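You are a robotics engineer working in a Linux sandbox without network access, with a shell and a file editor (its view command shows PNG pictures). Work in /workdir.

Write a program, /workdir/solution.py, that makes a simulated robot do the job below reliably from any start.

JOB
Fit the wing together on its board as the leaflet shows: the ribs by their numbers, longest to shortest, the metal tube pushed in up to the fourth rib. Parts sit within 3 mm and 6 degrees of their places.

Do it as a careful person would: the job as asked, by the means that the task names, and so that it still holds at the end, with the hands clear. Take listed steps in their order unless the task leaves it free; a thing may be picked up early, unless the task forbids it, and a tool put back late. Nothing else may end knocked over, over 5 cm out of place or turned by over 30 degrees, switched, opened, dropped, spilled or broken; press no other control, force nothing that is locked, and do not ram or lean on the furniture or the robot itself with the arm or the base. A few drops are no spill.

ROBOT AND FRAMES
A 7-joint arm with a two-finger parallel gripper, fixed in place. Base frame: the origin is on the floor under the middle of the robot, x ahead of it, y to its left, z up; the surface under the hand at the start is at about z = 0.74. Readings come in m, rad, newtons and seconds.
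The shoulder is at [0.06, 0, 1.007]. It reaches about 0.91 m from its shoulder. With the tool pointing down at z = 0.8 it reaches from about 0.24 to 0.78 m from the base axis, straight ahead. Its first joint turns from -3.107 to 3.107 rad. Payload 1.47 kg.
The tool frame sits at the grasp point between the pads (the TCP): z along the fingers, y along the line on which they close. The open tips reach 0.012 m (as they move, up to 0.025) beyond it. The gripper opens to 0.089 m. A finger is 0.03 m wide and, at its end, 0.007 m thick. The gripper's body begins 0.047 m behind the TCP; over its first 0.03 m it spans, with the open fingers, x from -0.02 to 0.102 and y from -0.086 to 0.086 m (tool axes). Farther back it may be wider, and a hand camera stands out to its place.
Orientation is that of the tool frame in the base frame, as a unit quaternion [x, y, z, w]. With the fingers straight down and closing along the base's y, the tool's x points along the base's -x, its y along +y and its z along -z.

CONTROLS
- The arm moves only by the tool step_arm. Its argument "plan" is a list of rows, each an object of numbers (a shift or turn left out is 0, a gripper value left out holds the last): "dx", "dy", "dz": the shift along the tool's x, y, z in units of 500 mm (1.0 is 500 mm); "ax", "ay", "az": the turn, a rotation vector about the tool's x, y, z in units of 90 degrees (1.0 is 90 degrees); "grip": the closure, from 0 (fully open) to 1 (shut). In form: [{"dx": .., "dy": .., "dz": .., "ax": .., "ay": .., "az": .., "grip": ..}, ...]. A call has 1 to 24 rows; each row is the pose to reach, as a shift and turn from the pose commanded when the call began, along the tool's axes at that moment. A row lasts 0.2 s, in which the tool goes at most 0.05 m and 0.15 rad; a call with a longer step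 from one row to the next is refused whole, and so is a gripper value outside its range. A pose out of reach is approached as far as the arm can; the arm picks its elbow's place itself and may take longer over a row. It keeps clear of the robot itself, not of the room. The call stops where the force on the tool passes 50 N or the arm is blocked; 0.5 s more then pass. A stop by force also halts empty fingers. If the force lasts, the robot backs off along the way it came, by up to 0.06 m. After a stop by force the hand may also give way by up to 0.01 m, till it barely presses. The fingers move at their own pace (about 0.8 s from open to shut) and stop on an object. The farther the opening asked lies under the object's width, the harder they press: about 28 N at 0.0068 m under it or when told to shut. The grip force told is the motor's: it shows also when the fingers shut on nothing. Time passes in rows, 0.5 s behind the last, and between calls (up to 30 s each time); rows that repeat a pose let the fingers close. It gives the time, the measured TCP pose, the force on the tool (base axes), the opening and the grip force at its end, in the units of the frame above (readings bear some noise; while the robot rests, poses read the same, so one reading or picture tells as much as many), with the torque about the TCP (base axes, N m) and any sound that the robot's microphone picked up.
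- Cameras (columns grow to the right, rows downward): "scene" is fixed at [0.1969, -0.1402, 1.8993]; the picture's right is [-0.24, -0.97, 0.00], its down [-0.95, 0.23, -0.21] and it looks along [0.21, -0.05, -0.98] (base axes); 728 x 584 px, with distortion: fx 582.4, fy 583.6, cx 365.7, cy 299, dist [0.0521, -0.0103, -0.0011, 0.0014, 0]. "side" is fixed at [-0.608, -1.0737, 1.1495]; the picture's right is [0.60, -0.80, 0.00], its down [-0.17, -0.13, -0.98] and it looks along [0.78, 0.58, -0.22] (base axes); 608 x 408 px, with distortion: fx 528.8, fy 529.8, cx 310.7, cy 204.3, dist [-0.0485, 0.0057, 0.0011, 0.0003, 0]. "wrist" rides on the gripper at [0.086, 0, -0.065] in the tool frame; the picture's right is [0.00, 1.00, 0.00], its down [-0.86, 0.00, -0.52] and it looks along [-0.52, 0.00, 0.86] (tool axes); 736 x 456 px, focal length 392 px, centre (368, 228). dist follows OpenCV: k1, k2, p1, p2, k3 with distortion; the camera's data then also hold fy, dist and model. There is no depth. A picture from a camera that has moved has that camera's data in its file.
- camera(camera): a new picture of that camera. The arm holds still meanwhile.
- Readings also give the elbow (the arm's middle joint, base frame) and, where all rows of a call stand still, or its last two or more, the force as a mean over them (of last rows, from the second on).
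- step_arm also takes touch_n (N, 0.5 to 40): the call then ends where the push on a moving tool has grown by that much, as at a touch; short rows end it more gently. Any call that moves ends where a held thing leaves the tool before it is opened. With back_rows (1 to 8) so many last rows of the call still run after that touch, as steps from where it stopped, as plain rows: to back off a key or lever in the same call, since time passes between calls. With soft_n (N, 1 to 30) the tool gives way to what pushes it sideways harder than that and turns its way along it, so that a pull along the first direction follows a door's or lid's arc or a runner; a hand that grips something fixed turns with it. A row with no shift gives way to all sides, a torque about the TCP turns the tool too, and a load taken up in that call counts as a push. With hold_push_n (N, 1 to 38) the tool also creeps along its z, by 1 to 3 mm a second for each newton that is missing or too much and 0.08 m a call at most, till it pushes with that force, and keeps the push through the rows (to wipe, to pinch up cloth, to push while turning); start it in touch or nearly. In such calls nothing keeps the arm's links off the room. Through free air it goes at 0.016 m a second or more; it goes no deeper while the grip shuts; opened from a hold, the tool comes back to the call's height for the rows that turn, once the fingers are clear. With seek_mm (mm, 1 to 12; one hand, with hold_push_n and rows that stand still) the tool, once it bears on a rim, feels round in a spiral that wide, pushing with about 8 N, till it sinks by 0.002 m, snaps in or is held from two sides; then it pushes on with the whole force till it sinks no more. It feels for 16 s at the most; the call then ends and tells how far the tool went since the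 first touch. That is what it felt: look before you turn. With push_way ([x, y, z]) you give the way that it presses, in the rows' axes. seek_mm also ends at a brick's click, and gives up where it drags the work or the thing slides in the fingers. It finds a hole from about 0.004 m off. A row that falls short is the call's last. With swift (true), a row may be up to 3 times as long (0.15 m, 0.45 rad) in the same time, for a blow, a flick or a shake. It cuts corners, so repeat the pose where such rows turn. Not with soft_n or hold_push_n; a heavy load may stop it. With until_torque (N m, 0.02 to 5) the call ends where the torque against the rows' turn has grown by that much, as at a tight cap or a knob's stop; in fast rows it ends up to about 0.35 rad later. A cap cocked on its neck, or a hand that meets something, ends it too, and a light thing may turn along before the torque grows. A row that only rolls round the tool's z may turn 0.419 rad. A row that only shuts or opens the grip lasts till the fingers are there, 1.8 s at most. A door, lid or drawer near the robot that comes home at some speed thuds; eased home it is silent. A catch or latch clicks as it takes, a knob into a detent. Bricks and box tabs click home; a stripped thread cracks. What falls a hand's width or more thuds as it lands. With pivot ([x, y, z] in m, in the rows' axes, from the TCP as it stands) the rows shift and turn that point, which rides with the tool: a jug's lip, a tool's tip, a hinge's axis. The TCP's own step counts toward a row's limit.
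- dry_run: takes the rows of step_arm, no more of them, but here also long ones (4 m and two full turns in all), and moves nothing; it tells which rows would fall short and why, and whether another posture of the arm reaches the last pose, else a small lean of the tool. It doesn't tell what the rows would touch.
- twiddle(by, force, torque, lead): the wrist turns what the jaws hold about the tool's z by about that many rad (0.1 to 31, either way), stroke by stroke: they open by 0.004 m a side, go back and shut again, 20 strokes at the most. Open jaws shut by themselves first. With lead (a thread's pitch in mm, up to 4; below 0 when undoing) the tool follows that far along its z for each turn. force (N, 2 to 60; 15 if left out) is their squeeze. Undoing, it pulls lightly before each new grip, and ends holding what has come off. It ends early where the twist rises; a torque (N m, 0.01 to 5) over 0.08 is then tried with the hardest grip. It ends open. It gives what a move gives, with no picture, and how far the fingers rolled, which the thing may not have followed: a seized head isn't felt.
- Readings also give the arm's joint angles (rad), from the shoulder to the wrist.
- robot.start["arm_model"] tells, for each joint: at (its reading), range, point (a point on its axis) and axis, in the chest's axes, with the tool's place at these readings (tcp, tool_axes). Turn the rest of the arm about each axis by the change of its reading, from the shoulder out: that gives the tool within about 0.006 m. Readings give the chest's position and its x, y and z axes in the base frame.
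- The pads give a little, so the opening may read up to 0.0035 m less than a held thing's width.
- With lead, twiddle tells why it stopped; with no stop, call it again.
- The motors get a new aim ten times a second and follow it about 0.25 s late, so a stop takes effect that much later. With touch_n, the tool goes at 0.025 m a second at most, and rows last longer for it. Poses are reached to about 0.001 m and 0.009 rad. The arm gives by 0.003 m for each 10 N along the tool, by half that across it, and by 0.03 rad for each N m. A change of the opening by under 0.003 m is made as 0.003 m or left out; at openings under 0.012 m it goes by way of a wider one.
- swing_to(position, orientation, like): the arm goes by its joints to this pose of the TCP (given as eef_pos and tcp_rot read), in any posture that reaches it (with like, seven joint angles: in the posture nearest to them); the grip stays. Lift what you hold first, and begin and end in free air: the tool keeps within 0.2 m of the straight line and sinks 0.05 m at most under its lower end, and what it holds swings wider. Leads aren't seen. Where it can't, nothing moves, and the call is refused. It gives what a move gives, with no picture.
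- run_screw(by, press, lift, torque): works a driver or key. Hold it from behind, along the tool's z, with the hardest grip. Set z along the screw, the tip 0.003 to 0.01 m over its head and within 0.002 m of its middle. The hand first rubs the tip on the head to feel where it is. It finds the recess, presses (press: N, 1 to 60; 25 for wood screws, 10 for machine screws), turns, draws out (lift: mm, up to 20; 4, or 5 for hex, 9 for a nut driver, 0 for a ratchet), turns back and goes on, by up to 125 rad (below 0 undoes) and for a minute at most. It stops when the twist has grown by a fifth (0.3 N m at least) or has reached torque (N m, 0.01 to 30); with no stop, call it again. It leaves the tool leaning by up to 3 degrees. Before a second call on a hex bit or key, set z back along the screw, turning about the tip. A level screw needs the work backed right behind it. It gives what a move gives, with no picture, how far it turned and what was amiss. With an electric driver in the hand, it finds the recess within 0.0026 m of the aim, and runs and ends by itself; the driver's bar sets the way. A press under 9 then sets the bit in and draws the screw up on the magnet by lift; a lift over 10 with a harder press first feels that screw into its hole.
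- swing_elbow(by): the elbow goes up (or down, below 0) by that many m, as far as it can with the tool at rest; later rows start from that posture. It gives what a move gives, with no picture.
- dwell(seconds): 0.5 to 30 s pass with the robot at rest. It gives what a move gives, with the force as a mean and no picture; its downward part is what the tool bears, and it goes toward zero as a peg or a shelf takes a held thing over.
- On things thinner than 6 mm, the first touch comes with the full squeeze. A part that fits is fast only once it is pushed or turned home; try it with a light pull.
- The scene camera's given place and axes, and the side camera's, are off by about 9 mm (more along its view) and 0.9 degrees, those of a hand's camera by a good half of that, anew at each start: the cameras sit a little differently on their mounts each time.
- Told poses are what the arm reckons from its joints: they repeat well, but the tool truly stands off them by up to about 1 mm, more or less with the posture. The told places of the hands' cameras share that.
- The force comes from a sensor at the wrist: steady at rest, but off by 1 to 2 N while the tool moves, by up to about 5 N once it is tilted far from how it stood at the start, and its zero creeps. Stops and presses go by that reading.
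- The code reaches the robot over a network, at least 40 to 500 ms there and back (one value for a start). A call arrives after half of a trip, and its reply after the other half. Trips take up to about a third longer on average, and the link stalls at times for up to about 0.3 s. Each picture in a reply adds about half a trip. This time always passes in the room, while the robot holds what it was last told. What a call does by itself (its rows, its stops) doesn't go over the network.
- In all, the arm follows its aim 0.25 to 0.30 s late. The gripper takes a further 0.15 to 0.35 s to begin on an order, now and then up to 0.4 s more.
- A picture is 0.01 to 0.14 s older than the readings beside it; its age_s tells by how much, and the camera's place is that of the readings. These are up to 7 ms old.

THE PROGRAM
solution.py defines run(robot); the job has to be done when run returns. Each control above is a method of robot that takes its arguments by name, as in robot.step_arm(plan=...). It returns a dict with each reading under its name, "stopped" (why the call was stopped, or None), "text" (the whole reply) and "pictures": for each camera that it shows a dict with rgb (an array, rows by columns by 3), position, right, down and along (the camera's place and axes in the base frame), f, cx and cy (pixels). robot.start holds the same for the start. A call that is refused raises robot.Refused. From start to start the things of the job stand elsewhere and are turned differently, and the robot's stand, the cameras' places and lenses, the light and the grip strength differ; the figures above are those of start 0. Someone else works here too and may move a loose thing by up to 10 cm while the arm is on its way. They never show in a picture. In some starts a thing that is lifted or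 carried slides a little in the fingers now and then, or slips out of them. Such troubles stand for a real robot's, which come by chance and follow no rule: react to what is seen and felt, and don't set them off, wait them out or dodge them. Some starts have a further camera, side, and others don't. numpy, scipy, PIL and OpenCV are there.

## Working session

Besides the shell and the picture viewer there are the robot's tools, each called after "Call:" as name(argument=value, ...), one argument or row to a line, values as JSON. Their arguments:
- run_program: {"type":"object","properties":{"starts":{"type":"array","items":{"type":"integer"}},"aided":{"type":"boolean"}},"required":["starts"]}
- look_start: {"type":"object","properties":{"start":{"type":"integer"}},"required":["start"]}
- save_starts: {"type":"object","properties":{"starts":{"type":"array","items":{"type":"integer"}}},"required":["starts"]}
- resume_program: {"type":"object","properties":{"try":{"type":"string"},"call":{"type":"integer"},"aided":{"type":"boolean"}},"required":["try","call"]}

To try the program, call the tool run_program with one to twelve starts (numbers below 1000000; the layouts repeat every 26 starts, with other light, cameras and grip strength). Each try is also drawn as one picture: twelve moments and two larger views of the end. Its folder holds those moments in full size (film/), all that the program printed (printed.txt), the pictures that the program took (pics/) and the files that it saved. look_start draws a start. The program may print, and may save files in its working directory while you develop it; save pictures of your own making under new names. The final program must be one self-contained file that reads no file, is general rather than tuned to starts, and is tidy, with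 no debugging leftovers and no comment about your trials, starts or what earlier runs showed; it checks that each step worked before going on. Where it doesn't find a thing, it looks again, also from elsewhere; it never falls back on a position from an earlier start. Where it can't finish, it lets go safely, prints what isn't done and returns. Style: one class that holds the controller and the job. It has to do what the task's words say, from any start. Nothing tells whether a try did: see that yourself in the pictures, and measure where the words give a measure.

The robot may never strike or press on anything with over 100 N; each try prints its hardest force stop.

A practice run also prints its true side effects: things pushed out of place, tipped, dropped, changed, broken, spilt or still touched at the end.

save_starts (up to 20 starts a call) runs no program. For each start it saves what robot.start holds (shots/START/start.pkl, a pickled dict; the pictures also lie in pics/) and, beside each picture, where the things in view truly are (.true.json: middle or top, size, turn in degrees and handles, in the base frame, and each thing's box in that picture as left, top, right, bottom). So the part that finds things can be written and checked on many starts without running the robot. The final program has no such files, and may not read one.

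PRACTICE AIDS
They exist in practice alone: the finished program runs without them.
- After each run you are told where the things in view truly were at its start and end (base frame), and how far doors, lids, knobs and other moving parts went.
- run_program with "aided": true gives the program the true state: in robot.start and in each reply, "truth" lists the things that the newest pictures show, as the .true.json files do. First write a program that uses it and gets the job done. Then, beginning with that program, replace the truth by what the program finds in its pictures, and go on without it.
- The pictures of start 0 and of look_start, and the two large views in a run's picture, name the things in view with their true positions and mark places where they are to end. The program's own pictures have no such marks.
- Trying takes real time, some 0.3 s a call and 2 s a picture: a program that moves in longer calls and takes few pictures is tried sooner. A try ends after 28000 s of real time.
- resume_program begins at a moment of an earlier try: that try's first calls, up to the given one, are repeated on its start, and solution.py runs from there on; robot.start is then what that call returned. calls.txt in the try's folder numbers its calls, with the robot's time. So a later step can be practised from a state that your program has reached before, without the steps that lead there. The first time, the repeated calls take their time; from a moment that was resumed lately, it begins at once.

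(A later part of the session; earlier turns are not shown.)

```bash
cd /workdir && cat src/a_geometry.py src/b_vision.py
```

```text
"""Assembles the glider wing on its building board.

Lengths are in mm and poses are 4 x 4 matrices.  The board's frame has its origin in the middle
of the top face, x (u) from root to tip and y (v) toward the leading edge.  A part's frame has
its origin in the middle of its underside, x along it and y across it, where the fingers close.
"""
from itertools import product
from types import SimpleNamespace

import cv2
import numpy as np
from scipy.spatial.transform import Rotation

TABLE_Z = 740.0
BOARD_Z = 760.0
RACK_Z = 744.0
REST_Z = 752.0
SHOULDER = np.array([60.0, 0.0, 1007.0])
FULL_OPENING = 88.9
CAMERA_TILT = 0.5429
CRUISE_Z = 865.0
ATTEMPTS = 8


# ---------------------------------------------------------------- poses

def pose(x=0.0, y=0.0, z=0.0, yaw=0.0, pitch=0.0, roll=0.0):
    matrix = np.eye(4)
    matrix[:3, :3] = Rotation.from_euler('ZYX', [yaw, pitch, roll]).as_matrix()
    matrix[:3, 3] = x, y, z
    return matrix


def twist(step):
    """The pose made of a shift (mm) and a rotation vector (mrad)."""
    matrix = np.eye(4)
    matrix[:3, :3] = cv2.Rodrigues(np.array(step[3:], float) / 1000)[0]
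    matrix[:3, 3] = step[:3]
    return matrix


def untwist(matrix):
    return np.r_[matrix[:3, 3], Rotation.from_matrix(matrix[:3, :3]).as_rotvec() * 1000]


def inverse(matrix):
    result = np.eye(4)
    result[:3, :3] = matrix[:3, :3].T
    result[:3, 3] = -matrix[:3, :3].T @ matrix[:3, 3]
    return result


def apply(matrix, points):
    return np.asarray(points, float) @ matrix[:3, :3].T + matrix[:3, 3]


def shifted(matrix, step):
    result = matrix.copy()
    result[:3, 3] += step
    return result


def raised(matrix, height):
    return shifted(matrix, (0, 0, height))


def wrap(angle):
    return (angle + np.pi) % (2 * np.pi) - np.pi


def heading_of(matrix):
    return np.arctan2(matrix[1, 0], matrix[0, 0])


def bearing_of(point):
    return np.arctan2(point[1] - SHOULDER[1], point[0] - SHOULDER[0])


def hand(point, heading, lean=0.0, roll=0.0):
    """The tool pointing down, its camera toward heading and its fingers leaning that way."""
    return pose(*point, heading, -lean, np.pi + roll)


def fingertip(opening):
    """How far the fingertips reach beyond the TCP."""
    return np.sqrt(55.0 ** 2 - (35.465 - (FULL_OPENING - opening) / 2) ** 2) - 30.0


CAMERA = pose(86, 0, -65, 0, -CAMERA_TILT) @ pose(yaw=np.pi / 2)
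HAND = np.array([(0, 0, 25), (115, 25, -60), (115, -25, -60), (115, 0, -110), (0, 70, -50), (0, -70, -50),
                 (0, 0, -150), (0, 0, -300)])


def aimed(tool, point, distance):
    """The tool's pose, shifted so that the camera looks straight at a point."""
    return shifted(tool, point - apply(tool @ CAMERA, (0, 0, distance)))


def viewpoint(point, distance, heading, lean):
    return aimed(hand(point, heading, lean), point, distance)


def strain(tool):
    """How hard a pose is for the arm: 0 when easy, over 1 at the end of its reach or of its wrist's turn."""
    wrist = apply(tool, (0, 0, -247)) - SHOULDER
    axial = wrist @ tool[:3, 2]
    stretch = np.hypot(axial, np.sqrt(wrist @ wrist - axial ** 2) - 76)
    turn = abs(wrap(heading_of(tool) - bearing_of(tool[:3, 3])))
    return max(0.0, (stretch - 600) / 40, (230 - stretch) / 40, (turn - 2.3) / 0.6) ** 2 + 10 * (stretch > 644)


def path(start, end, stride):
    """Poses from start to end, a row apart, turning the way that the wrist's last joint allows."""
    ends = []
    for matrix in (start, end):
        yaw, pitch, roll = Rotation.from_matrix(matrix[:3, :3]).as_euler('ZYX')
        bearing = bearing_of(matrix[:3, 3])
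        ends.append(np.r_[matrix[:3, 3], bearing + wrap(yaw - bearing), pitch, roll % (2 * np.pi)])
    change = ends[1] - ends[0]
    turn = abs(change[3]) * 0.4 + np.linalg.norm(change[3:]) * 0.6 + np.linalg.norm(change[4:]) * 0.5
    count = int(np.ceil(max(np.linalg.norm(change[:3]) / stride, turn / 0.14, 1e-6)))
    return [pose(*(ends[0] + change * (k + 1) / count)) for k in range(count)]


def trail(start, targets, stride):
    """Poses from start through all targets."""
    poses = [start]
    for target in targets:
        if np.abs(target - poses[-1]).max() > 1e-6:
            poses += path(poses[-1], target, stride)
    return poses[1:] or [start]


def nearest_on_path(poses, point):
    """The pose along a path of poses that lies nearest to a point."""
    options = []
    for start, end in zip(poses, poses[1:]):
        step = untwist(inverse(start) @ end)
        share = apply(inverse(start), point) @ step[:3] / max(step[:3] @ step[:3], 1e-9)
        options.append(start @ twist(step * np.clip(share, 0, 1)))
    return min(options, key=lambda option: np.linalg.norm(option[:3, 3] - point))


# ---------------------------------------------------------------- shapes

def prism(outline, axis, low, high, spacing=2.5):
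    """A polygon drawn out along an axis, with sample points on all its edges."""
    outline = np.array(outline, float)
    sides = np.roll(outline, -1, 0) - outline
    turn = np.sign(np.sum(outline[:, 0] * sides[:, 1] - outline[:, 1] * sides[:, 0]))
    normals = np.insert(turn * sides[:, ::-1] * [1, -1], axis, 0, 1)
    normals /= np.linalg.norm(normals, axis=1)[:, None]
    near, far = np.insert(outline, axis, low, 1), np.insert(outline, axis, high, 1)
    cap = np.eye(3)[axis]
    faces, samples = [near, far], []
    for i in range(len(outline)):
        j = (i + 1) % len(outline)
        faces.append(np.array([near[i], near[j], far[j], far[i]]))
        for a, b, first, second in ((near[i], near[j], normals[i], -cap), (far[i], far[j], normals[i], cap),
                                    (near[i], far[i], normals[i], normals[i - 1])):
            length = np.linalg.norm(b - a)
            count = max(1, round(length / (spacing if length > 30 else spacing / 2)) - 1)
            for share in (np.arange(count) + 1) / (count + 1):
                samples.append([a + (b - a) * share, (b - a) / length, first, second])
    return SimpleNamespace(faces=faces, samples=np.array(samples), corners=np.vstack([near, far]))


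def moved(shape, matrix):
    samples = shape.samples @ matrix[:3, :3].T
    samples[:, 0] += matrix[:3, 3]
    return SimpleNamespace(faces=[apply(matrix, face) for face in shape.faces], samples=samples,
                           corners=apply(matrix, shape.corners))


def joined(shapes):
    return SimpleNamespace(faces=[face for shape in shapes for face in shape.faces],
                           samples=np.vstack([shape.samples for shape in shapes]),
                           corners=np.vstack([shape.corners for shape in shapes]))


def slot(middle, width, mouth, floor):
    """Corners of a square slot, from low x to high x."""
    a, b = middle - width / 2, middle + width / 2
    return [(a, mouth), (a, floor), (b, floor), (b, mouth)]


def chord(u):
    return 190 - 6 * (u + 159) / 44


def spar_shape(height, sweep):
    top = []
    for x in np.arange(-154, 155, 44) / np.cos(sweep):
        top += [(x - 3.1, height), (x - 2.2, height - 2), (x - 2.2, height / 2),
                (x + 2.2, height / 2), (x + 2.2, height - 2), (x + 3.1, height)]
    bottom = [(-166, 0)] + slot(-44, 9.2, 0, 3) + [(168, 0)]
    return prism(bottom + [(168, height)] + top[::-1] + [(-166, height)], 1, -2, 2)


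def rib_top(c, x):
    s = ((c - 34) / 2 + 10.65 - x) / c
    return 1.4 * c * (0.2969 * np.sqrt(s) - 0.126 * s - 0.3516 * s ** 2 + 0.2843 * s ** 3 - 0.1015 * s ** 4)


def rib_shape(c):
    half, main = (c - 34) / 2, 0.22 * c - 6.35
    notch, floor = main + 20, rib_top(c, main + 20) - 9
    bottom = [(-half, 0)] + slot(main - 0.4 * c, 4.8, 0, 6) + slot(main, 4.6, 0, 7) + [(half, 0)]
    nose = [(x, rib_top(c, x)) for x in np.linspace(half, notch + 4.2, 4)]
    dip = [(notch + 3.25, floor + 7), (notch + 3.25, floor), (notch - 3.25, floor), (notch - 3.25, floor + 7.5)]
    back = [(x, rib_top(c, x)) for x in np.linspace(notch - 4.2, -half, 13)]
    return prism(bottom + nose + dip + back, 1, -2, 2)


def tip_shape(low=0.0):
    flat = slot(-32.6, 5.4, 15, 2.5) + slot(26.1, 4.6, 15, 2.5) + slot(46.1, 7.5, 15, 6)
    arc = [(55.25, 15), (55.1, 9), (54, 4.4), (52, 0.6), (48, -3.5), (44, -6.25), (40, -8.3), (30, -11.6),
           (20, -13.55), (10, -14.65)]
    return prism(flat + arc + [(0, -15)] + [(-x, y) for x, y in arc[::-1]], 2, low, 16)


def box_outline(width, height):
    return [(-width / 2, 0), (width / 2, 0), (width / 2, height), (-width / 2, height)]


def make_part(name, kind, body, place, tips, spots, rolls=(), face=None):
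    """A part with its place on the board.

    tips is the height above its underside to which the fingertips go, and spots are the points along it
    where the fingers find room at that place.  For each of the rolls by which it can fall over, it gets
    a posture, which is handled like a part of its own.
    """
    length, width, height = np.ptp(body.corners, axis=0)
    part = SimpleNamespace(name=name, kind=kind, body=body, shape=face or body, place=place, tips=tips, spots=spots,
                           length=length, width=width, height=height, roll=0.0, fallen=[],
                           pose=None, last_seen=None, blocked=[], fitted=False)
    balance = 0.05 * length if kind == 'rib' else 0.0
    for roll in np.radians(rolls):
        _, y, z = apply(pose(roll=roll), body.corners).T
        lying = moved(body, pose(0, -(y.min() + y.max()) / 2, -z.min(), roll=roll))
        spots = balance + length * np.array([0, -1, 1, -2, 2]) / 6.5
        part.fallen.append(make_part(name, kind, lying, place, 8 if np.ptp(z) > 20 else -1, spots))
        part.fallen[-1].roll = roll
    return part


def make_parts():
    """The parts in the leaflet's order."""
    nose = prism([(-4.5, 0), (3, 0), (4.5, 2), (4.5, 5.5), (1.8, 10.2), (-4.5, 14)], 0, -167, 167)
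    wedge = prism([(11, 0), (11, 8), (-11, 4), (-11, 0)], 0, -167, 167)
    tube = prism([(4 * np.cos(a), 4 + 4 * np.sin(a)) for a in np.arange(16) * np.pi / 8], 0, -85, 85)
    spar_spots, edge_spots = (0, -18, 24, 55, -72, 80, -103, 103), (0, -24, 24, -55, 55, -80, 80, -103, 103)
    ribs = [make_part(f'rib {i + 1}', 'rib', rib_shape(chord(u)), pose(u, 46.35 - 0.22 * chord(u), 0, np.pi / 2),
                      7, (max(0, 10 - 3 * i), -6), (90, -90)) for i, u in enumerate(range(-159, 150, 44))]
    return [
        make_part('main spar', 'spar', spar_shape(14, 0), pose(-5, 40), 4, spar_spots, (90, -90)),
        make_part('rear spar', 'spar', spar_shape(12, 0.05449), pose(-5, -27.6, 0, 0.05449), 3.5, spar_spots, (90, -90)),
        make_part('leading edge', 'edge', nose, pose(-5, 82.82, 0, -0.03816), 0.5, edge_spots, (90, -120)),
        make_part('trailing edge', 'edge', wedge, pose(-5, -70.68, 0, 0.09787), -1.2, edge_spots, (90, -90, 170)),
        *ribs,
        make_part('carbon spar', 'carbon', prism(box_outline(6, 9), 0, -160, 160), pose(-5, 60, 12.5, 0, 0.021),
                  2, (0, -44, 44, -88, 88), (90,)),
        make_part('tip block', 'tip', tip_shape(), pose(166.7, 13.9, 0, np.pi / 2), 11, (0,), face=tip_shape(15.99)),
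        make_part('tube', 'tube', tube, pose(-114, 13, 8), -1, (-28, -12))]


def jig_blocks(parts):
    """The orange blocks that are glued to the board."""
    def block(length, top, at):
        return moved(prism([(0, 0), (5, 0), (5, top), (1.5, top), (0, top - 1.5)], 0, -length / 2, length / 2), at)

    blocks = []
    for part in parts[:4]:
        top = 7 if part.height > 10 else 4.5
        for x in np.array([-132, 132]) / part.place[0, 0]:
            for turn in (0, np.pi):
                blocks.append(block(12, top, part.place @ pose(x, yaw=turn) @ pose(y=part.width / 2 + 0.35)))
        if part.kind == 'spar':
            blocks.append(moved(prism(box_outline(16, 2.6), 0, -4, 4), part.place @ pose(-44)))
        else:
            for turn in (-np.pi / 2, np.pi / 2):
                blocks.append(block(part.width, top, part.place @ pose(yaw=turn) @ pose(y=167.5)))
    return blocks + [block(16, 7, pose(182.4, 14, 0, -np.pi / 2))]


def plan_lines():
    """Sample points and directions on the lines that are printed on the board."""
    ends = [((u, 40 + 0.28 * chord(u), 0), (u, 40 - 0.72 * chord(u), 0)) for u in range(-159, 150, 44)]
    ends += [((-170, 40 + k * chord(-170), 0), (160, 40 + k * chord(160), 0)) for k in (0, -0.4, 0.28, -0.72)]
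    samples = []
    for a, b in np.array(ends, float):
        length = np.linalg.norm(b - a)
        samples += [[a + (b - a) * s / length - [0, 0.17, 0], (b - a) / length] for s in np.arange(1.5, length, 3)]
    return np.array(samples)


# ---------------------------------------------------------------- pictures

TABLE_TINT = np.array([-0.28, -0.21])


def tint_of(colours):
    """Log ratios of red and of blue to green."""
    logs = np.log(colours + 4)
    return logs[..., 0] - logs[..., 1], logs[..., 2] - logs[..., 1]


def white_balance(rgb):
    """Gains that give the green table its true tint, or None if the picture shows no table."""
    colours = cv2.blur(rgb, (5, 5))[::4, ::4].reshape(-1, 3).astype(np.float32)
    red, blue = tint_of(colours)
    green = (red < -0.06) & (blue < -0.08) & (red + blue < -0.33) & (colours[:, 1] > 40)
    if green.mean() < 0.05:
        return None
    shift = TABLE_TINT - [np.median(red[green]), np.median(blue[green])]
    return np.exp([shift[0], 0, shift[1]]).astype(np.float32)


def is_table(colours):
    red, blue = tint_of(colours)
    return (red < -0.1) & (blue < -0.05) & (colours[..., 1] > 12)


def is_paper(colours, white):
    """Whether colours can be those of the board's paper, which looks warmer in the shade of wood."""
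    red, blue = tint_of(colours)
    level = colours[..., 1] / white
    return (red - blue < np.interp(level, (0.3, 0.75), (0.42, 0.19))) & (red > -0.13) & (level > 0.2)


def is_kind(colours, kind, white):
    """Whether colours can be those of a part of this kind."""
    red, blue = tint_of(colours)
    if kind == 'sheet':
        return is_paper(colours, white)
    if kind == 'block':
        return (red > 0.3) & (red - blue > 0.7)
    if kind == 'tip':
        return (red > 0.5) & (blue > -0.4) & (colours[..., 0] > 0.25 * white)
    if kind == 'carbon':
        return (red > -0.1) & (red - blue < 0.2) & (colours[..., 1] < 0.55 * white)
    if kind == 'tube':
        return (red > -0.1) & (red - blue < 0.2)
    if kind == 'edge':
        return (red > -0.04) & (red < 0.3) & (red - blue > 0.12) & (colours[..., 1] > 0.2 * white)
    return (red > 0.02) & (red < 0.62) & (red - blue > 0.25)


def make_view(picture, position, opening, gains):
    """A picture with the tool's pose; the picture's axes tell the tool's turn more finely than the readings."""
    axes = Rotation.from_matrix(np.array([picture['right'], picture['down'], picture['along']]).T).as_matrix()
    tool = pose(*position)
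    tool[:3, :3] = axes @ CAMERA[:3, :3].T
    rgb = np.asarray(picture['rgb']).astype(np.float32)
    image = rgb * gains
    burnt = (rgb[..., 0] > 248) & (image[..., 2] < 0.85 * image[..., 1])
    image[burnt, 0] = np.maximum(image[burnt, 0], 1.08 * image[burnt, 1])
    table = is_table(cv2.blur(image, (3, 3)))
    white = min(250.0, 1.75 * np.median(image[..., 1][table])) if table.mean() > 0.01 else 200.0
    return SimpleNamespace(image=image, camera=tool @ CAMERA, tool=tool, opening=opening, white=white,
                           focal=picture['f'], centre=np.array([picture['cx'], picture['cy']]) - 0.5)


def project(view, points):
    """Pixels of points that are given in the camera's frame."""
    return points[..., :2] / np.maximum(points[..., 2:], 5) * view.focal + view.centre


def paint(view, shape, relation, scale=1):
    """The mask of a shape whose pose in the camera's frame is relation."""
    mask = np.zeros(np.array(view.image.shape[:2]) * scale, np.uint8)
    for face in shape.faces:
        points = apply(relation, face)
        if points[:, 2].min() < 10:
            points = clip_near(points)
        if len(points):
            pixels = (project(view, points) + 0.5) * scale - 0.5
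            cv2.fillPoly(mask, [np.round(pixels * 16).astype(np.int32)], 1, shift=4)
    return mask


def clip_near(points, near=10):
    kept = []
    for a, b in zip(points, np.roll(points, -1, 0)):
        if a[2] >= near:
            kept.append(a)
        if (a[2] >= near) != (b[2] >= near):
            kept.append(a + (b - a) * (near - a[2]) / (b[2] - a[2]))
    return np.array(kept)


def unhidden(view, mount):
    """The mask of the pixels that the fingers leave free."""
    end, half = fingertip(view.opening), view.opening / 2
    fingers = [prism([(side * half, end), (side * (half + 7.5), end), (side * (half + 9), end - 17),
                      (side * (half + 13), end - 17), (side * (half + 24), end - 70), (side * half, end - 70)],
                     0, -15.5, 15.5, 50) for side in (-1, 1)]
    mask = paint(view, joined(fingers), inverse(CAMERA @ mount))
    mask[[0, -1]] = 0
    free = cv2.dilate(mask, np.ones((9, 9), np.uint8)) == 0
    free[:2], free[-2:], free[:, :2], free[:, -2:] = False, False, False, False
    return free


def read_mask(mask, pixels):
    """A mask's values at pixels; False outside the picture."""
    cells = np.round(pixels).astype(int)
    inside = (cells >= 0).all(-1) & (cells < mask.shape[::-1]).all(-1)
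    cells = np.where(inside[..., None], cells, 0)
    return inside & (mask[cells[..., 1], cells[..., 0]] > 0)


def read_image(view, pixels):
    pixels = pixels.astype(np.float32)
    return cv2.remap(view.image, pixels[..., 0], pixels[..., 1], cv2.INTER_LINEAR, borderMode=cv2.BORDER_REPLICATE)


def crosswise(view, points, directions, relation):
    """Pixels of points on edges, and unit vectors across those edges in the picture."""
    pixels = project(view, apply(relation, points))
    along = project(view, apply(relation, points + 0.1 * directions)) - pixels
    along /= np.linalg.norm(along, axis=1)[:, None] + 1e-12
    return pixels, along[:, ::-1] * [1, -1]


def outline(view, shape, relation):
    """The visible points of a shape's outline: in its frame, as pixels, and their outward normals."""
    eye = inverse(relation)[:3, 3]
    points, directions, first, second = shape.samples.transpose(1, 0, 2)
    rim = ((eye - points) * first).sum(1) * ((eye - points) * second).sum(1) < 0
    rim &= apply(relation, points)[:, 2] > 20
    points = points[rim]
    pixels, normals = crosswise(view, points, directions[rim], relation)
    mask = paint(view, shape, relation, 2)
    ahead, behind = (read_mask(mask, (pixels + side * normals) * 2 + 0.5) for side in (1.2, -1.2))
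    normals[ahead] *= -1
    keep = (ahead != behind) & read_mask(view.free, pixels)
    return points[keep], pixels[keep], normals[keep]


def profiles(view, pixels, normals, offsets, spread=1):
    """Colours along the normals, and whether the fingers leave them free."""
    spots = pixels[:, None] + normals[:, None] * offsets[:, None]
    sideways = (normals[:, ::-1] * [1, -1])[:, None]
    colours = np.mean([read_image(view, spots + k * sideways) for k in range(-spread, spread + 1)], 0)
    return colours, read_mask(view.free, spots)


NO_MARKS = np.zeros((0, 3)), np.zeros((0, 2)), np.zeros((0, 2))


def contrast(inner, outer):
    """Weights that tell two lights apart, mainly by tint, as shading changes their brightness."""
    change, mean = outer - inner, outer + inner
    share = (change * mean).sum(-1, keepdims=True) / ((mean * mean).sum(-1, keepdims=True) + 1e-12)
    weights = change - 0.96 * share * mean
    return weights, np.maximum((weights * change).sum(-1), 1e-12)


def outline_marks(view, shape, kind, relation, reach):
    """Points of a shape's outline, each with the nearest place where the picture shows that outline."""
    points, pixels, normals = outline(view, shape, relation)
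    if not len(points):
        return NO_MARKS
    offsets = np.arange(-reach - 4, reach + 4.1, 0.5)
    colours, free = profiles(view, pixels, normals, offsets)
    body = is_kind(colours, kind, view.white) & free
    if kind == 'tip':
        ground = colours[..., 0] - colours[..., 1] < 0.15 * view.white
    elif kind == 'sheet':
        ground = is_table(colours) | is_kind(colours, 'rib', view.white)
    else:
        ground = is_table(colours) | is_paper(colours, view.white) & read_mask(view.board, pixels)[:, None]
        if kind in ('carbon', 'tube'):
            ground |= is_kind(colours, 'rib', view.white)
        else:
            body &= ~ground
    ground &= free & ~body
    light = (colours / 255) ** 2.2
    at = np.arange(8, len(offsets) - 8)
    steep = contrast(np.roll(light, 2, 1), np.roll(light, -2, 1))[1]
    edge = (steep[:, at] >= steep[:, at - 1]) & (steep[:, at] > steep[:, at + 1])
    edge &= steep[:, at] > 0.12 * contrast(light[:, at - 6], light[:, at + 6])[1]
    edge &= (ground[:, at + 4] | ground[:, at + 7]) & (body[:, at - 3] | body[:, at - 6]) & ~ground[:, at - 3]
    found = edge.any(1)
    best = at[np.where(edge, np.abs(offsets[at]), np.inf).argmin(1)][found]
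    window = np.take_along_axis(light[found], (best[:, None] + np.arange(-5, 6))[..., None], 1)
    inner, outer = window[:, :2].mean(1), window[:, -2:].mean(1)
    weights, total = contrast(inner, outer)
    level = ((window - inner[:, None]) * weights[:, None]).sum(2) / total[:, None]
    shift = offsets[best] - 2.75 + 0.5 * (1 - np.clip(2 * level - 0.5, 0, 1)).sum(1)
    return points[found], pixels[found] + normals[found] * shift[:, None], normals[found]


def line_marks(view, lines, relation, reach):
    """Points of the printed lines, each with the place where the picture shows a line."""
    pixels, normals = crosswise(view, lines[:, 0], lines[:, 1], relation)
    keep = read_mask(view.free, pixels) & (apply(relation, lines[:, 0])[:, 2] > 20)
    if not keep.any():
        return NO_MARKS
    points, pixels, normals = lines[keep, 0], pixels[keep], normals[keep]
    offsets = np.arange(-reach - 4, reach + 4.1, 0.5)
    colours, free = profiles(view, pixels, normals, offsets, 3)
    red = colours[..., 0]
    paper = is_paper(colours, view.white) & free
    depth = np.minimum(red[:, :-14], red[:, 14:]) - red[:, 7:-7]
    depth *= paper[:, :-14] & paper[:, 14:] & (np.abs(red[:, :-14] - red[:, 14:]) < 0.06 * view.white)
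    depth *= colours[:, 7:-7, 2] > red[:, 7:-7] - 0.04 * view.white
    best, rows = depth.argmax(1), np.arange(len(depth))
    window = np.take_along_axis(red, best[:, None] + np.arange(15), 1)
    ink = np.clip(np.linspace(window[:, 0], window[:, -1], 15, axis=1) - window, 0, None) ** 2
    shift = offsets[best] + 0.5 * (ink * np.arange(15)).sum(1) / (ink.sum(1) + 1e-6)
    found = depth[rows, best] > 0.03 * view.white
    return points[found], (pixels + normals * shift[:, None])[found], normals[found]


def adjust(views, relate, gauge, spreads, reaches):
    """Fits unknowns so that a model meets the pictures.

    relate(unknowns) gives the model's pose in each camera's frame, gauge(view, relation, reach) the marks,
    and spreads how far each unknown may be from zero.  Also returns how many marks agree.
    """
    spreads = np.array(spreads, float)
    unknowns = np.zeros(len(spreads))

    def misses(values):
        return np.concatenate([((project(view, apply(relation, points)) - pixels) * normals).sum(1)
                               for view, relation, (points, pixels, normals) in zip(views, relate(values), marks)])

    for reach in reaches:
        marks = [gauge(view, relation, reach) for view, relation in zip(views, relate(unknowns))]
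        now = misses(unknowns)
        slopes = np.array([misses(unknowns + step) - now for step in np.eye(len(spreads)) * 0.1]).T * 10
        step = np.zeros(len(spreads))
        for scale in np.geomspace(reach, reach / 5, 5):
            weighted = slopes.T / (1 + ((now + slopes @ step) / scale) ** 2)
            step = -np.linalg.solve(weighted @ slopes + np.diag(spreads ** -2), weighted @ now + unknowns / spreads ** 2)
        unknowns = unknowns + step
    return unknowns, int((np.abs(misses(unknowns)) < 1.0).sum())
```

```bash
cd /workdir && cat src/c_find.py src/x_dev.py; cat lg.py off2.py mkresume.py build.sh
```

```text
# ---------------------------------------------------------------- finding things

def on_plane(view, pixels, height):
    """Where the rays through pixels meet a level plane."""
    rays = np.c_[(pixels - view.centre) / view.focal, np.ones(len(pixels))] @ view.camera[:3, :3].T
    return view.camera[:3, 3] + rays * ((height - view.camera[2, 3]) / np.minimum(rays[:, 2], -0.05))[:, None]


def match_blocks(view, blocks):
    """The board's rough pose from the pattern of its orange blocks, or None."""
    colours = cv2.blur(view.image, (2, 2))
    red, blue = tint_of(colours)
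    orange = (red > 0.4) & (blue < -0.4) & (colours[..., 0] > 0.4 * view.white) & view.free
    _, _, stats, middles = cv2.connectedComponentsWithStats(orange.astype(np.uint8))
    spots = on_plane(view, middles[stats[:, 4] >= 5][1:], BOARD_Z + 4)[:, :2]
    if not 6 <= len(spots) <= 120:
        return None
    spots = spots[:, 0] + 1j * spots[:, 1]
    model = np.array([complex(*block.corners.mean(0)[:2]) for block in blocks])
    best, result = 5.5, None
    for yaw in np.radians(np.arange(0, 360, 1.5)):
        shifts = (spots[:, None] - model * np.exp(1j * yaw))
        trials = shifts.ravel()
        scores = np.exp(-np.abs(shifts - trials[:, None, None]).min(2) ** 2 / 50).sum(1)
        if scores.max() > best:
            best, middle = scores.max(), trials[scores.argmax()]
            result = pose(middle.real, middle.imag, BOARD_Z, yaw)
    return result


def materials(view):
    """A map of the picture for each material: 1 where it shows, -1 where something else does, 0 where unknown."""
    colours = cv2.GaussianBlur(view.image, (0, 0), 0.7)
    table = is_table(colours) & view.free
    if table.mean() > 0.02:
        weight = cv2.blur(table.astype(np.float32), (81, 81))[..., None]
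        light = cv2.blur(colours * table[..., None], (81, 81)) + 0.03 * np.median(colours[table], 0)
        colours = colours * (weight + 0.03) / light * np.exp([TABLE_TINT[0], 0, TABLE_TINT[1]]) * 115
    red, blue = tint_of(colours)
    level, warmth = colours[..., 1] / 200, red - blue
    pale = (red > -0.11) & (blue < -0.14) & (warmth > 0.1) & (level > 0.6)
    grey = (red > -0.1) & (warmth < 0.23) & ~pale
    span = np.ones((int(16 * view.focal / (view.camera[2, 3] - BOARD_Z)) | 1,) * 2, np.uint8)
    beyond = cv2.morphologyEx((grey & view.free & (view.board == 0)).astype(np.uint8), cv2.MORPH_OPEN, span)
    beyond = cv2.morphologyEx(cv2.dilate(beyond, span), cv2.MORPH_CLOSE, span, iterations=3) > 0
    scarlet = (red > 0.5) & (blue > -0.48 * red) & (level > 0.08)
    wood = ((red > -0.02) & (warmth > 0.2) | pale) & (red < 0.72) & ~scarlet
    wood &= ~(is_paper(colours, 200) & (view.board > 0))
    masks = dict(rib=wood, edge=wood & (red < 0.19) & (level > 0.6) & (warmth < 0.8),
                 spar=wood & ((red > 0.16) | (level < 0.6)), tip=scarlet,
                 carbon=grey & (level < np.where(view.board, 0.4, 0.75)) | (level < 0.17) & (warmth < 0.4),
                 tube=grey & (level > 0.35) & (view.board == 0))
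    return {kind: np.where(mask & ~beyond, 1, -1).astype(np.float32) * view.clear for kind, mask in masks.items()}


def lay_flat(view, layer, height, cell):
    """A map of the picture as seen from above on a level plane, and the place of the map's middle."""
    middle = on_plane(view, view.centre[None], height)[0]
    half = int(min(1.15 * np.linalg.norm(middle - view.camera[:3, 3]), 500) / cell)
    grid = np.arange(-half, half + 1) * cell
    points = np.dstack([*np.meshgrid(grid, grid), np.zeros((len(grid),) * 2)]) + middle
    pixels = project(view, apply(view.seen, points)).astype(np.float32)
    return cv2.remap(layer, pixels[..., 0], pixels[..., 1], cv2.INTER_LINEAR), middle


def find_bars(view, layer, length, width, height, least, cell=2.0):
    """Poses of rectangles that are filled with a material and have little of it round them, best first."""
    flat, middle = lay_flat(view, layer, height, cell)
    half = len(flat) // 2
    inner = [int(size / cell) | 1 for size in (length - 4, width - 2)]
    boxes = [inner, (inner[0] + 14, inner[1]), (inner[0], inner[1] + 10), (inner[0], inner[1] + 14)]
    peaks = []
    for angle in np.arange(0, 180, 1.0 if length > 10 * width else 2.0):
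        turned = cv2.warpAffine(flat, cv2.getRotationMatrix2D((half, half), angle, 1), flat.shape)
        bar, longer, wide, wider = (cv2.boxFilter(turned, -1, box, normalize=False) for box in boxes)
        fill = bar / np.prod(inner)
        score = fill - 0.15 * (longer - bar) / (14 * inner[1]) - 0.4 * (wider - wide) / (4 * inner[0])
        score[fill < least] = 0
        while score.max() > least + 0.2:
            row, column = np.unravel_index(score.argmax(), score.shape)
            place = pose(*middle, np.radians(angle)) @ pose((column - half) * cell, (row - half) * cell)
            peaks.append((score[row, column], place))
            score[max(0, row - inner[1] - 4):row + inner[1] + 5] = 0
    found = []
    for _, place in sorted(peaks, key=lambda peak: -peak[0]):
        if not any(overlap(place, other, length, width + 12) for other in found):
            found.append(place)
    return found


def overlap(place, other, length, width):
    """Whether two rectangles lie along each other."""
    x, y, _ = apply(inverse(other) @ place, np.outer(np.linspace(-0.5, 0.5, 9), (length, 0, 0))).T
    return ((abs(x) < length / 2) & (abs(y) < width)).mean() > 0.3


def fit(part, guess, views, spreads, reaches=(8, 4, 2.5, 2)):
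    """The pose near a guess at which a part's outline meets the pictures, and how many of its points agree."""
    values, count = adjust(views, lambda x: [view.seen @ guess @ twist(x) for view in views],
                           lambda view, relation, reach: outline_marks(view, part.shape, part.kind, relation, reach),
                           spreads, reaches)
    return guess @ twist(values), count


def cover(view, layer, shape, place):
    """The area of a shape's silhouette that shows a material, less the area that does not."""
    mask = paint(view, shape, view.seen @ place, 3)
    return float((cv2.resize(mask.astype(np.float32), layer.shape[::-1], interpolation=cv2.INTER_AREA) * layer).sum())


def likeness(view, layer, shape, place):
    """1 where a material fills a shape's silhouette and is nowhere round it, 0 where nothing sets it off."""
    mask = paint(view, shape, view.seen @ place)
    ring = cv2.dilate(mask, np.ones((9, 9), np.uint8)) > cv2.dilate(mask, np.ones((5, 5), np.uint8))
    if mask.sum() < 50 or not ring.any():
        return 0.0
    return float(layer[mask > 0].mean() - layer[ring].mean()) / 2


def right_wood(part, view, place):
    """Tells the two spars apart: the main spar is of a yellower wood than the rear one."""
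    inside = (cv2.erode(paint(view, part.shape, view.seen @ place), np.ones((3, 3), np.uint8)) > 0) & view.free
    if part.kind != 'spar' or not inside.any():
        return inside.any()
    red, blue = tint_of(view.image[inside])
    return (-np.median(blue) > 1.45 * np.median(red)) == (part.name == 'main spar')


def ends_show(view, part, place):
    """Whether both ends of a dark strip stand out against the paper."""
    points = [(side * (part.length / 2 + step), 0, part.height) for step in (-3, 3) for side in (-1, 1)]
    level = read_image(view, project(view, apply(view.seen @ place, points))[None])[0, :, 1]
    return (level[2:] > 1.25 * level[:2]).all()


def slid(view, place, height):
    """A pose moved along the camera's line of sight to another height."""
    eye, result = view.camera[:3, 3], place.copy()
    result[:3, 3] = eye + (place[:3, 3] - eye) * (height - eye[2]) / (place[2, 3] - eye[2])
    return result


def measure(part, guess, views, surfaces):
    """A part's pose from a wide and a close view; it is tried both ways round and on each surface."""
    options = []
    for surface, turn in product(surfaces, (0,) if part.kind in ('carbon', 'tube') else (0, np.pi)):
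        place = raised(slid(views[0], guess, surface + part.height / 2), -part.height / 2) @ pose(yaw=turn)
        if part.kind in ('spar', 'edge'):
            place, _ = fit(part, place, views, [4, 3, 4, 1, 40, 20], (14, 8, 4, 2.5))
            options.append(fit(part, place, views[1:], [2, 1, 1, 40 if part.kind == 'spar' else 1, 5, 5], (3, 2, 2)))
        else:
            place, _ = fit(part, place, views[1:], [4, 4, 0.01, 0.01, 0.01, 40], (14, 14, 8, 4, 2.5, 2))
            mismatch = np.linalg.norm((slid(views[0], guess, surface + part.height / 2) - place)[:2, 3])
            options.append((place, fit(part, place, views, [1, 1, 0.01, 0.01, 0.01, 5], (3, 2))[1] - 5 * mismatch))
    return max(options, key=lambda option: option[1])[0]


def identify(parts, guess, views, surfaces):
    """The posture and pose that best explain a thing which may have fallen over or lie aslant.

    Also returns the share of its outline that the pictures bear out.
    """
    options = []
    for posture, surface, turn in product([p for part in parts for p in (part, *part.fallen)], surfaces, (0, np.pi)):
        place = raised(slid(views[0], guess, surface + posture.height / 2), -posture.height / 2) @ pose(yaw=turn)
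        place, count = fit(posture, place, views, [4, 3, 4, 5, 40, 20], (14, 14, 8, 4, 2.5, 2))
        options.append((count, posture, place))
    count, posture, place = max(options, key=lambda option: option[0])
    return posture, place, count / max(1, sum(len(outline(view, posture.shape, view.seen @ place)[0]) for view in views))


def crowded_spots(view, part, place):
    """The points along a part where something else shows at the places that the fingers would need."""
    points = []
    for spot in part.spots:
        tips = [(spot + x, side * (part.width / 2 + y), 0) for x in range(-16, 17, 4) for y in (6, 9, 12) for side in (-1, 1)]
        colours = read_image(view, project(view, apply(view.seen @ place, tips))[None])
        if (is_table(colours) | is_paper(colours, view.white)).mean() < 0.9:
            points.append(apply(place, (spot, 0, 0))[:2])
    return points


def upright(part, place):
    """A fitted pose without its roll, which the fingers take out, and without a pitch that is mere noise."""
    yaw, pitch, _ = Rotation.from_matrix(place[:3, :3]).as_euler('ZYX')
    middle = pose(*apply(place, (0, 0, part.height / 2)), yaw, pitch if abs(pitch) > 0.015 else 0)
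    return middle @ pose(z=-part.height / 2)


def read_rack(views, rack, ribs):
    """The ribs that stand in the rack, each with its pose; they are told apart by their lengths."""
    floor = SimpleNamespace(kind='rib', shape=prism(box_outline(100, 4), 0, -106, 106))
    rack, _ = fit(floor, raised(rack, TABLE_Z - rack[2, 3]), views, [4, 4, 0.01, 0.01, 0.01, 30], (12, 6, 3, 2))
    layers = [materials(view)['rib'] * (paint(view, floor.shape, view.seen @ rack) == 0) for view in views]
    scores, places = np.zeros((2, 8, len(ribs))), {}
    for way, slot_number, number in np.ndindex(scores.shape):
        guess = rack @ pose(26 * slot_number - 91, 0, RACK_Z - TABLE_Z, (way - 0.5) * np.pi)
        place, _ = fit(ribs[number], guess, views, [2, 1, 0.01, 0.01, 0.01, 8], (6, 2.5))
        places[way, slot_number, number] = place
        scores[way, slot_number, number] = sum(cover(view, layer, ribs[number].shape, place)
                                               for view, layer in zip(views, layers))
    scores[scores.max(2).sum(1).argmax()] += 40
    found = []
    for slot_number in range(8):
        way, number = np.unravel_index(scores[:, slot_number].argmax(), (2, len(ribs)))
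        if scores[way, slot_number, number] > 150:
            found.append((ribs[number], places[way, slot_number, number]))
    return found


import pickle, time, traceback, zlib, base64
np.set_printoptions(suppress=True, linewidth=220, precision=2)


def show(m):
    return f"{m[:3, 3].round(1)} ypr{np.degrees(Rotation.from_matrix(m[:3, :3]).as_euler('ZYX')).round(1)}"


class Dev(WingBuilder):
    shots = 0
    troubles = 0
    log = None
    drops = {}

    def out(self, *a):
        if self.log is None:
            self.log = open('log.txt', 'w')
        print(*a, file=self.log, flush=True)

    def note(self, *a):
        self.out(f"[{self.reply['time_s']:.0f}]", *a)

    def trouble(self, part, trouble):
        self.note('TROUBLE', part.name, trouble)
        self.troubles += 1
        if self.troubles >= LIMIT:
            self.robot.camera(camera='scene')
            raise self.robot.Refused('dev limit')

    def trace(self, target, options):
        r = self.reply
        e = untwist(inverse(target) @ self.measured())
        t = r['text'].split('\n')
        extra = [l for l in t if not any(l.startswith(k) for k in ('time_s', 'eef_pos', 'tcp_rot', 'ft_force', 'moment', 'opening', 'grasp_force', 'joint angles', 'elbow', 'chest', 'joints allow', 'mean force'))]
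        self.out(f"   ~{r['time_s']:.1f} at {target[:3, 3].round(1)} h{np.degrees(heading_of(target)):.0f} e{e.round(1)} F{r['ft_force']} M{r['moment']} o{r['opening'] * 1000:.1f} g{r['grasp_force']} {options or ''} {' | '.join(extra)[:260]}")

    def keep(self, picture):
        self.shots += 1
        v = make_view(picture, self.measured()[:3, 3], 0, 1)
        self.out(f"   #pic {self.shots} e{untwist(inverse(self.aim) @ v.tool).round(1)} j{self.reply['joint angles']}")
        pickle.dump(dict(picture=picture, position=self.measured()[:3, 3], aim=self.aim, opening=self.opening(), mount=self.mount, board=self.board, gains=self.gains, held=self.held,
                         parts=[(p.name, p.pose, p.fitted) for p in self.parts], time=self.reply['time_s'], rest_z=self.rest_z), open(f'p{self.shots}.pkl', 'wb'))

    def carry(self, part, place):
        if part.name in self.drops:
            share = self.drops.pop(part.name)
            tool = place @ inverse(self.held)
            poses = self.route(tool, BOARD_Z + (24 if part.kind in ('spar', 'edge') else 35) + tool[2, 3] - place[2, 3], (), 24)
            n = max(1, int(len(poses) * share) - 2)
            self.follow(poses[:n])
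            self.follow(poses[n:n + 3] or [self.aim], part.width + 14)
            self.set_opening(0)
            self.note('DROPPED', part.name, share)
            raise RuntimeError('dropped on purpose')
        super().carry(part, place)


LIMIT = 5
STATE = None
DROPS = None


def run(robot):
    try:
        d = Dev(robot)
        if STATE:
            s = pickle.loads(base64.b64decode(STATE))
            d.mount, d.board, d.bench, d.gains, d.rest_z = s['mount'], s['board'], s['board'], s['gains'], s.get('rest_z', REST_Z)
            todo = []
            for p, (_, at, fitted) in zip(d.parts, s['parts']):
                p.fitted = fitted
                if not fitted:
                    todo.append(p)
                    p.pose = at if len(todo) > 1 else None
            todo[0].last_seen = d.aim[:2, 3]
            install = d.install
            def some(part):
                if part.fitted:
                    return
                if part.name not in [p.name for p in todo[:s["count"]]]:
                    raise robot.Refused('enough')
                install(part)
            d.install = some
        if DROPS:
            rng = np.random.default_rng(zlib.crc32(repr(robot.start['eef_pos']).encode()))
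            d.drops = {name: round(float(rng.uniform(0.05, 0.95)), 2) for name in DROPS(rng)}
            print('drops', d.drops)
        d.work()
    except Exception:
        traceback.print_exc()
import sys,re
# lg.py run t0 t1 [v]
run,t0,t1=sys.argv[1],float(sys.argv[2]),float(sys.argv[3]); verbose=len(sys.argv)>4; t=0; pic=0
for l in open(f'/workdir/runs/{run}/log.txt'):
    m=re.match(r'\[(\d+)\]|   ~([\d.]+)',l)
    if m: t=float(m.group(1) or m.group(2))
    if '#pic' in l: pic=l.split()[1]
    if t0<=t<=t1:
        l=re.sub(r' +',' ',l.rstrip()).replace('[ ','[').replace('array','').replace("stopped in row",'STOP').replace('the force on the tool changed by as much as was asked; the commanded pose now lies on the row','touch').replace("{'touch_n': ",'{')
        if l.startswith(' #'): continue
        if l.startswith(' ~'):
            if verbose: print(re.sub(r' M\[[^\]]*\]','',l)[:200])
        else: print(l[:170],f'p{pic}')
import pickle,numpy as np,cv2,time,glob,os,json
np.set_printoptions(suppress=True, linewidth=220, precision=2)
exec(''.join(open(f'/workdir/src/{n}.py').read() for n in ('a_geometry','b_vision','c_find')))
def raw(run,n): return pickle.load(open(f'/workdir/runs/{run}/p{n}.pkl','rb'))
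def tile(ims,cols,name,scale=1):
    h,w=ims[0].shape[:2]; rows=(len(ims)+cols-1)//cols
    out=np.zeros((rows*h,cols*w,3),np.uint8)
    for i,im in enumerate(ims): out[i//cols*h:i//cols*h+im.shape[0],i%cols*w:i%cols*w+im.shape[1]]=im[:h,:w] if im.ndim==3 else im[:h,:w,None]
    if scale!=1: out=cv2.resize(out,None,fx=scale,fy=scale,interpolation=cv2.INTER_AREA)
    cv2.imwrite(f'/workdir/v/{name}.png',out[...,::-1])
def pics(run,ns,name,cols=2,scale=1):
    ims=[]
    for n in ns:
        im=np.array(raw(run,n)['picture']['rgb']).copy(); cv2.putText(im,str(n),(10,30),0,1,(255,0,0),2); ims.append(im)
    tile(ims,cols,name,scale)
PARTS=make_parts(); SHEET=prism(box_outline(235,.1),0,-210,210,50)
SLAB=prism([(-117.5,-20),(117.5,-20),(117.5,0),(-117.5,0)],0,-210,210,50)
STARTS=[0,1,4,5,8,13,20,21,22,24,32,16]
def load(run,n,ref=None):
    r=raw(run,n); q=r if ref is None else raw(run,ref)
    v=make_view(r['picture'],r['position'],r['opening'],q['gains']); v.free=unhidden(v,q['mount']); v.camera=v.camera@q['mount']; v.seen=inverse(v.camera)
    v.board=paint(v,SHEET,v.seen@q['board']); v.B=q['board']; v.clear=v.free&~(cv2.dilate(paint(v,SLAB,v.seen@q['board']),np.ones((5,5),np.uint8))>cv2.erode(v.board,np.ones((5,5),np.uint8))); v.rgb=np.array(r['picture']['rgb']); v.raw=r; v.name=f'{run[4:]}/{n}'
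    return v
def truths(run,ns):
    out={}
    for n in ns:
        for t in raw(run,n)['truth'] or []:
            name={'joiner tube':'tube','wing tip block':'tip block'}.get(t['name'],t['name']); yaw=np.radians(t['yaw'])
            if name=='plywood rib': name='rib %d'%round((156-t['size'][1]*1000)/6+1); yaw+=np.pi/2
            if name=='tip block': yaw+=np.pi/2
            h=[p.height for p in PARTS if p.name==name]
            out[name]=pose(t['centre'][0]*1000,t['centre'][1]*1000,t['centre'][2]*1000-(h[0]/2 if h else 0),yaw)
    return out
LINES=plan_lines(); JIG=joined(jig_blocks(PARTS))
RIM=prism([(-210,-117.5),(210,-117.5),(210,117.5),(-210,117.5)],2,-0.01,0,5)
def picno(run,pat):
    out=[];n=0
    for l in open(f'/workdir/runs/{run}/log.txt'):
        if '#pic' in l: n=int(l.split()[1])
        if pat in l: out.append(n)
    return out
import sys,pickle,base64,os
os.system('sh /workdir/build.sh')
r=pickle.load(open(f'/workdir/runs/{sys.argv[1]}/p{sys.argv[2]}.pkl','rb')); r.pop('picture'); r['count']=int(sys.argv[3])
open('/workdir/solution.py','a').write(f"\nSTATE = {base64.b64encode(pickle.dumps(r))!r}\n")
cd /workdir && cat src/a_geometry.py src/b_vision.py src/c_find.py src/d_robot.py src/x_dev.py > solution.py && python -m pyflakes solution.py 2>/dev/null; python -c "import ast;ast.parse(open('/workdir/solution.py').read())"
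```

```bash
cd /workdir && sed -n 268,318p src/d_robot.py; diff src_v2/d_robot.py src/d_robot.py | head -150
```

```text
        return [bar for _, bar in sorted(guesses, key=lambda guess: -guess[0])]

    def close_look(self, part, bar):
        return self.look_down(bar[:3, 3], 220) if part.kind == 'tip' else self.look_across(part, raised(bar, -7))

    def survey(self, part, wide):
        """Looks closely at each thing that may be the part, lying as it was laid out; returns it, or None."""
        for bar in self.guess(part, [part], wide):
            close, surfaces = self.close_look(part, bar), self.surfaces(bar)
            place = measure(part, bar, [wide, close], surfaces[-1:] if part.kind == 'tip' else surfaces)
            score = likeness(close, materials(close)['rib' if part.kind == 'edge' else part.kind], part.shape, place)
            self.note('measured', part.name, 0, show(place), round(score, 2), right_wood(part, close, place))  #DEV
            if score > {'edge': 0.72, 'carbon': 0.4}.get(part.kind, 0.5) and right_wood(part, close, place):
                part.pose = upright(part, place)
                if part.kind == 'edge' and abs(place[2, 3] - REST_Z) < 5 and part.pose[2, 0] == 0:
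                    self.rest_z = place[2, 3]
                return part
        return None

    def search(self, part, wide):
        """As survey, for a part that may lie anyhow; returns the posture in which it is found, or None."""
        alike = [other for other in self.parts if not other.fitted and other.pose is None
                 and (other.kind == part.kind or {other.kind, part.kind} == {'spar', 'edge'})]
        for bar in self.guess(part, [part, *part.fallen], wide):
            close, surfaces = self.close_look(part, bar), self.surfaces(bar)
            above = self.look_down(bar[:3, 3], 250)
            found, place, share = identify(alike, bar, [above, close], surfaces + [surfaces[0] + 14])
            self.note('identified', found.name, round(np.degrees(found.roll)), show(place), round(share, 2))  #DEV
            if found.name == part.name and share > 0.35:
                found.pose = upright(found, place)
                found.blocked += crowded_spots(above, found, found.pose)
                return found
        return None

    def survey_rack(self, wide):
        """Finds the rack in a wide view and reads which rib stands where."""
        ribs = [part for part in self.parts if part.kind == 'rib']
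        for rack in find_bars(wide, materials(wide)['rib'], 212, 100, RACK_Z, 0.6)[:2]:
            if np.cos(heading_of(rack) + np.pi / 2 - bearing_of(rack[:3, 3])) < 0:
                rack = rack @ pose(yaw=np.pi)
            views = [self.look(self.easiest([
                (2 * abs(lean - CAMERA_TILT), viewpoint(apply(rack, (x, -40, 0)), 260, heading_of(rack) + np.pi / 2, lean))
                for lean in (0.35, CAMERA_TILT, 0.7)])) for x in (-30, 30)]
            for rib, place in read_rack(views, rack, ribs):
                self.note('in rack', rib.name, show(place))  #DEV
                if not rib.fitted:
                    rib.pose = place

    # ------------------------------------------------------------ taking a part

    def plan_grip(self, part):
82a83,86
>     def unwind(self):
>         """Takes up the elbow-up posture in the free air before the shoulder."""
>         self.swing(pose(*SHOULDER[:2], 1030, bearing_of(self.aim[:3, 3])) @ hand((340, 0, 0), 0))
> 
96c100
<     def route(self, target, height, load=()):
---
>     def route(self, target, height, load=(), stride=45):
102,103c106,107
<             poses = trail(self.aim, [start, shifted(start, first * back), shifted(end, second * back), end], 45)
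<             options.append(((first + second) / 70 + sum(self.hazard(tool, load) for tool in poses), poses))
---
>             poses = trail(self.aim, [start, shifted(start, first * back), shifted(end, second * back), end], stride)
>             options.append(((first + second) / 70 + stride / 45 * sum(self.hazard(tool, load) for tool in poses), poses))
110,115c114,122
<         poses = self.route(target, CRUISE_Z)
<         if not self.follow(poses, opening) and self.reply['stopped']:
<             self.move(raised(self.aim, 40))
<         if np.linalg.norm(self.aim[:3, 3] - poses[-1][:3, 3]) < 150:
<             self.swing(poses[-1])
<         return self.aim is target or self.move(target)
---
>         for _ in range(2):
>             poses = self.route(target, CRUISE_Z)
>             if not self.follow(poses, opening):
>                 self.move(raised(self.aim, 40))
>             if np.linalg.norm(self.aim[:3, 3] - poses[-1][:3, 3]) < 150:
>                 self.swing(poses[-1])
>                 return self.aim is target or self.move(target)
>             self.unwind()
>         return False
165c172,176
<         view = self.photo()
---
>         if self.bench is None:
>             view = self.photo()
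>             self.unwind()
>         else:
>             view = self.look_down(self.bench[:3, 3], 400)
178,179c189,191
<     def calibrate(self):
<         """Finds the board and, from several views of it, how the camera sits on the hand."""
---
>     def find_board(self):
>         """Finds the board; the first time, more views of it also tell how the camera sits on the hand."""
>         first = self.bench is None
181,182d192
<         if self.bench is None:
<             self.bench = rough
184,185c194,195
<         for u, distance, turn, lean in ((-90, 190, 1, 0), (-110, 170, 0, 0), (110, 170, 0, 0), (90, 170, 1, 0.1),
<                                         (120, 190, 2, 0), (-100, 170, 2, 0)):
---
>         stations = ((-90, 190, 1, 0), (90, 170, 1, 0.1), (-110, 170, 0, 0), (110, 170, 0, 0), (120, 190, 2, 0), (-100, 170, 2, 0))
>         for u, distance, turn, lean in stations if first else stations[:2]:
187c197,198
<             views.append(self.look(tool))
---
>             require(self.travel(tool, FULL_OPENING), 'the hand does not get round the board')
>             views.append(self.photo())
191a203
>         spreads = [10, 10, 10, 15, 15, 15] if first else [0.01] * 6
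193c205
<                                self.board_marks, [10, 10, 10, 15, 15, 15, 10, 10, 0.3, 20], (30, 20, 12, 6, 3, 2))
---
>                                self.board_marks, spreads + [10, 10, 0.3, 20], (30, 20, 12, 6, 3, 2))
195c207
<         require(count > (1000 if self.parts[0].fitted else 2500), 'the views of the board do not agree')
---
>         require(count > (2500 if first else 300), 'the views of the board do not agree')
196a209
>         self.bench = self.board if first else self.bench
199c212
<         """The board's pose as this view shows it, free of the arm's own errors."""
---
>         """The board's pose as this view shows it, free of the arm's own errors; the board slides easily."""
207a221,222
>         if count > 200:
>             self.board = self.board @ twist(values * [1, 1, 0, 0, 0, 1])
237,240c252,258
<         length, width = (104, 24) if part.kind == 'tip' else (part.length, 22 if part.width > 20 else min(part.width, 6))
<         layer, guesses = materials(wide)['rib' if len(postures) > 1 and part.kind == 'spar' else part.kind], []
<         bars = [bar for bar in find_bars(wide, layer, length, width, 756, 0.35) if not any(
<             other.fitted and overlap(bar, self.board @ other.place, other.length, 14) for other in self.parts)]
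---
>         sizes = {(104, 24) if part.kind == 'tip' else (part.length, 22 if posture.width > 20 else min(posture.width, 6))
>                  for posture in postures[:1 if part.kind == 'rib' else 4]}
>         layer, bars, guesses = materials(wide)['rib' if len(postures) > 1 and part.kind == 'spar' else part.kind], [], []
>         taken = [(self.board @ other.place, other.length) for other in self.parts if other.fitted]
>         for size in sorted(sizes, reverse=True):
>             bars += [bar for bar in find_bars(wide, layer, *size, 756, 0.35)
>                      if not any(overlap(bar, *other, 14) for other in taken + [(other, size[0]) for other in bars])]
355c373
<         side, bearing = np.sign(fallen.roll), bearing_of(self.board[:3, 3])
---
>         side, bearing = np.sign(fallen.roll - part.roll), bearing_of(self.board[:3, 3])
382c400
<         """Brings the part that is held to a pose."""
---
>         """Brings the part that is held to a pose, gently and close over the work."""
385,386c403,404
<         height = (835 if part.length > 300 else 805) + tool[2, 3] - place[2, 3]
<         poses = self.route(tool, height, load)
---
>         height = BOARD_Z + (24 if part.kind in ('spar', 'edge') else 35) + tool[2, 3] - place[2, 3]
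>         poses = self.route(tool, height, load, 24)
402c420
<     def lower(self, tool, start):
---
>     def lower(self, tool):
404c422
<         self.move(raised(tool, start), stride=10)
---
>         self.move(raised(self.aim, max(0.0, tool[2, 3] + 17 - self.aim[2, 3])), raised(tool, 17), stride=10)
414,417c432,435
<         enough = {'carbon': 6, 'tip': 12.5}.get(part.kind, 1.6 + max(0, -part.tips))
<         heights, start = {}, 17
<         for shift in (0, 1, -1, 2.2, -2.2, 3.5, -3.5):
<             heights[shift] = self.lower(shifted(tool, shift * along), start)
---
>         enough = {'rib': 4.5, 'carbon': 6, 'tip': 12.5}.get(part.kind, 1.6 + max(0, -part.tips))
>         heights = {}
>         for shift in (0, 1.2, -1.2, 2.6, -2.6):
>             heights[shift] = self.lower(shifted(tool, shift * along))
421,422d438
<             start = heights[shift] + 3
<             self.move(raised(self.aim, 3))
424c440
<             self.lower(shifted(tool, min(heights, key=lambda shift: heights[shift] + 0.2 * abs(shift)) * along), start)
---
>             self.lower(shifted(tool, min(heights, key=lambda shift: heights[shift] + 0.3 * abs(shift)) * along))
426a443,452
>     def lay_down(self, fallen):
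>         """Sets a strip that stands on edge down aslant between the spars, so that it falls onto its underside."""
>         side = np.sign(fallen.roll)
>         place = self.board @ pose(-5, 16, 2, yaw=np.pi * (side > 0), roll=-0.5 * side)
>         self.carry(fallen, raised(place, 24))
>         self.lower(place @ inverse(self.held))
>         self.set_opening(fallen.width + 12)
>         self.move(self.aim @ pose(z=-40), stride=5)
>         self.held = None
> 
446,450c472,479
<     def insert(self, part):
<         """Feeds the held tube through the ribs' holes, and pushes it home with the shut fingers."""
<         def tool_at(back, side=0.0, up=0.0):
<             return self.board @ part.place @ pose(-back, side, up) @ inverse(self.held)
< 
---
```

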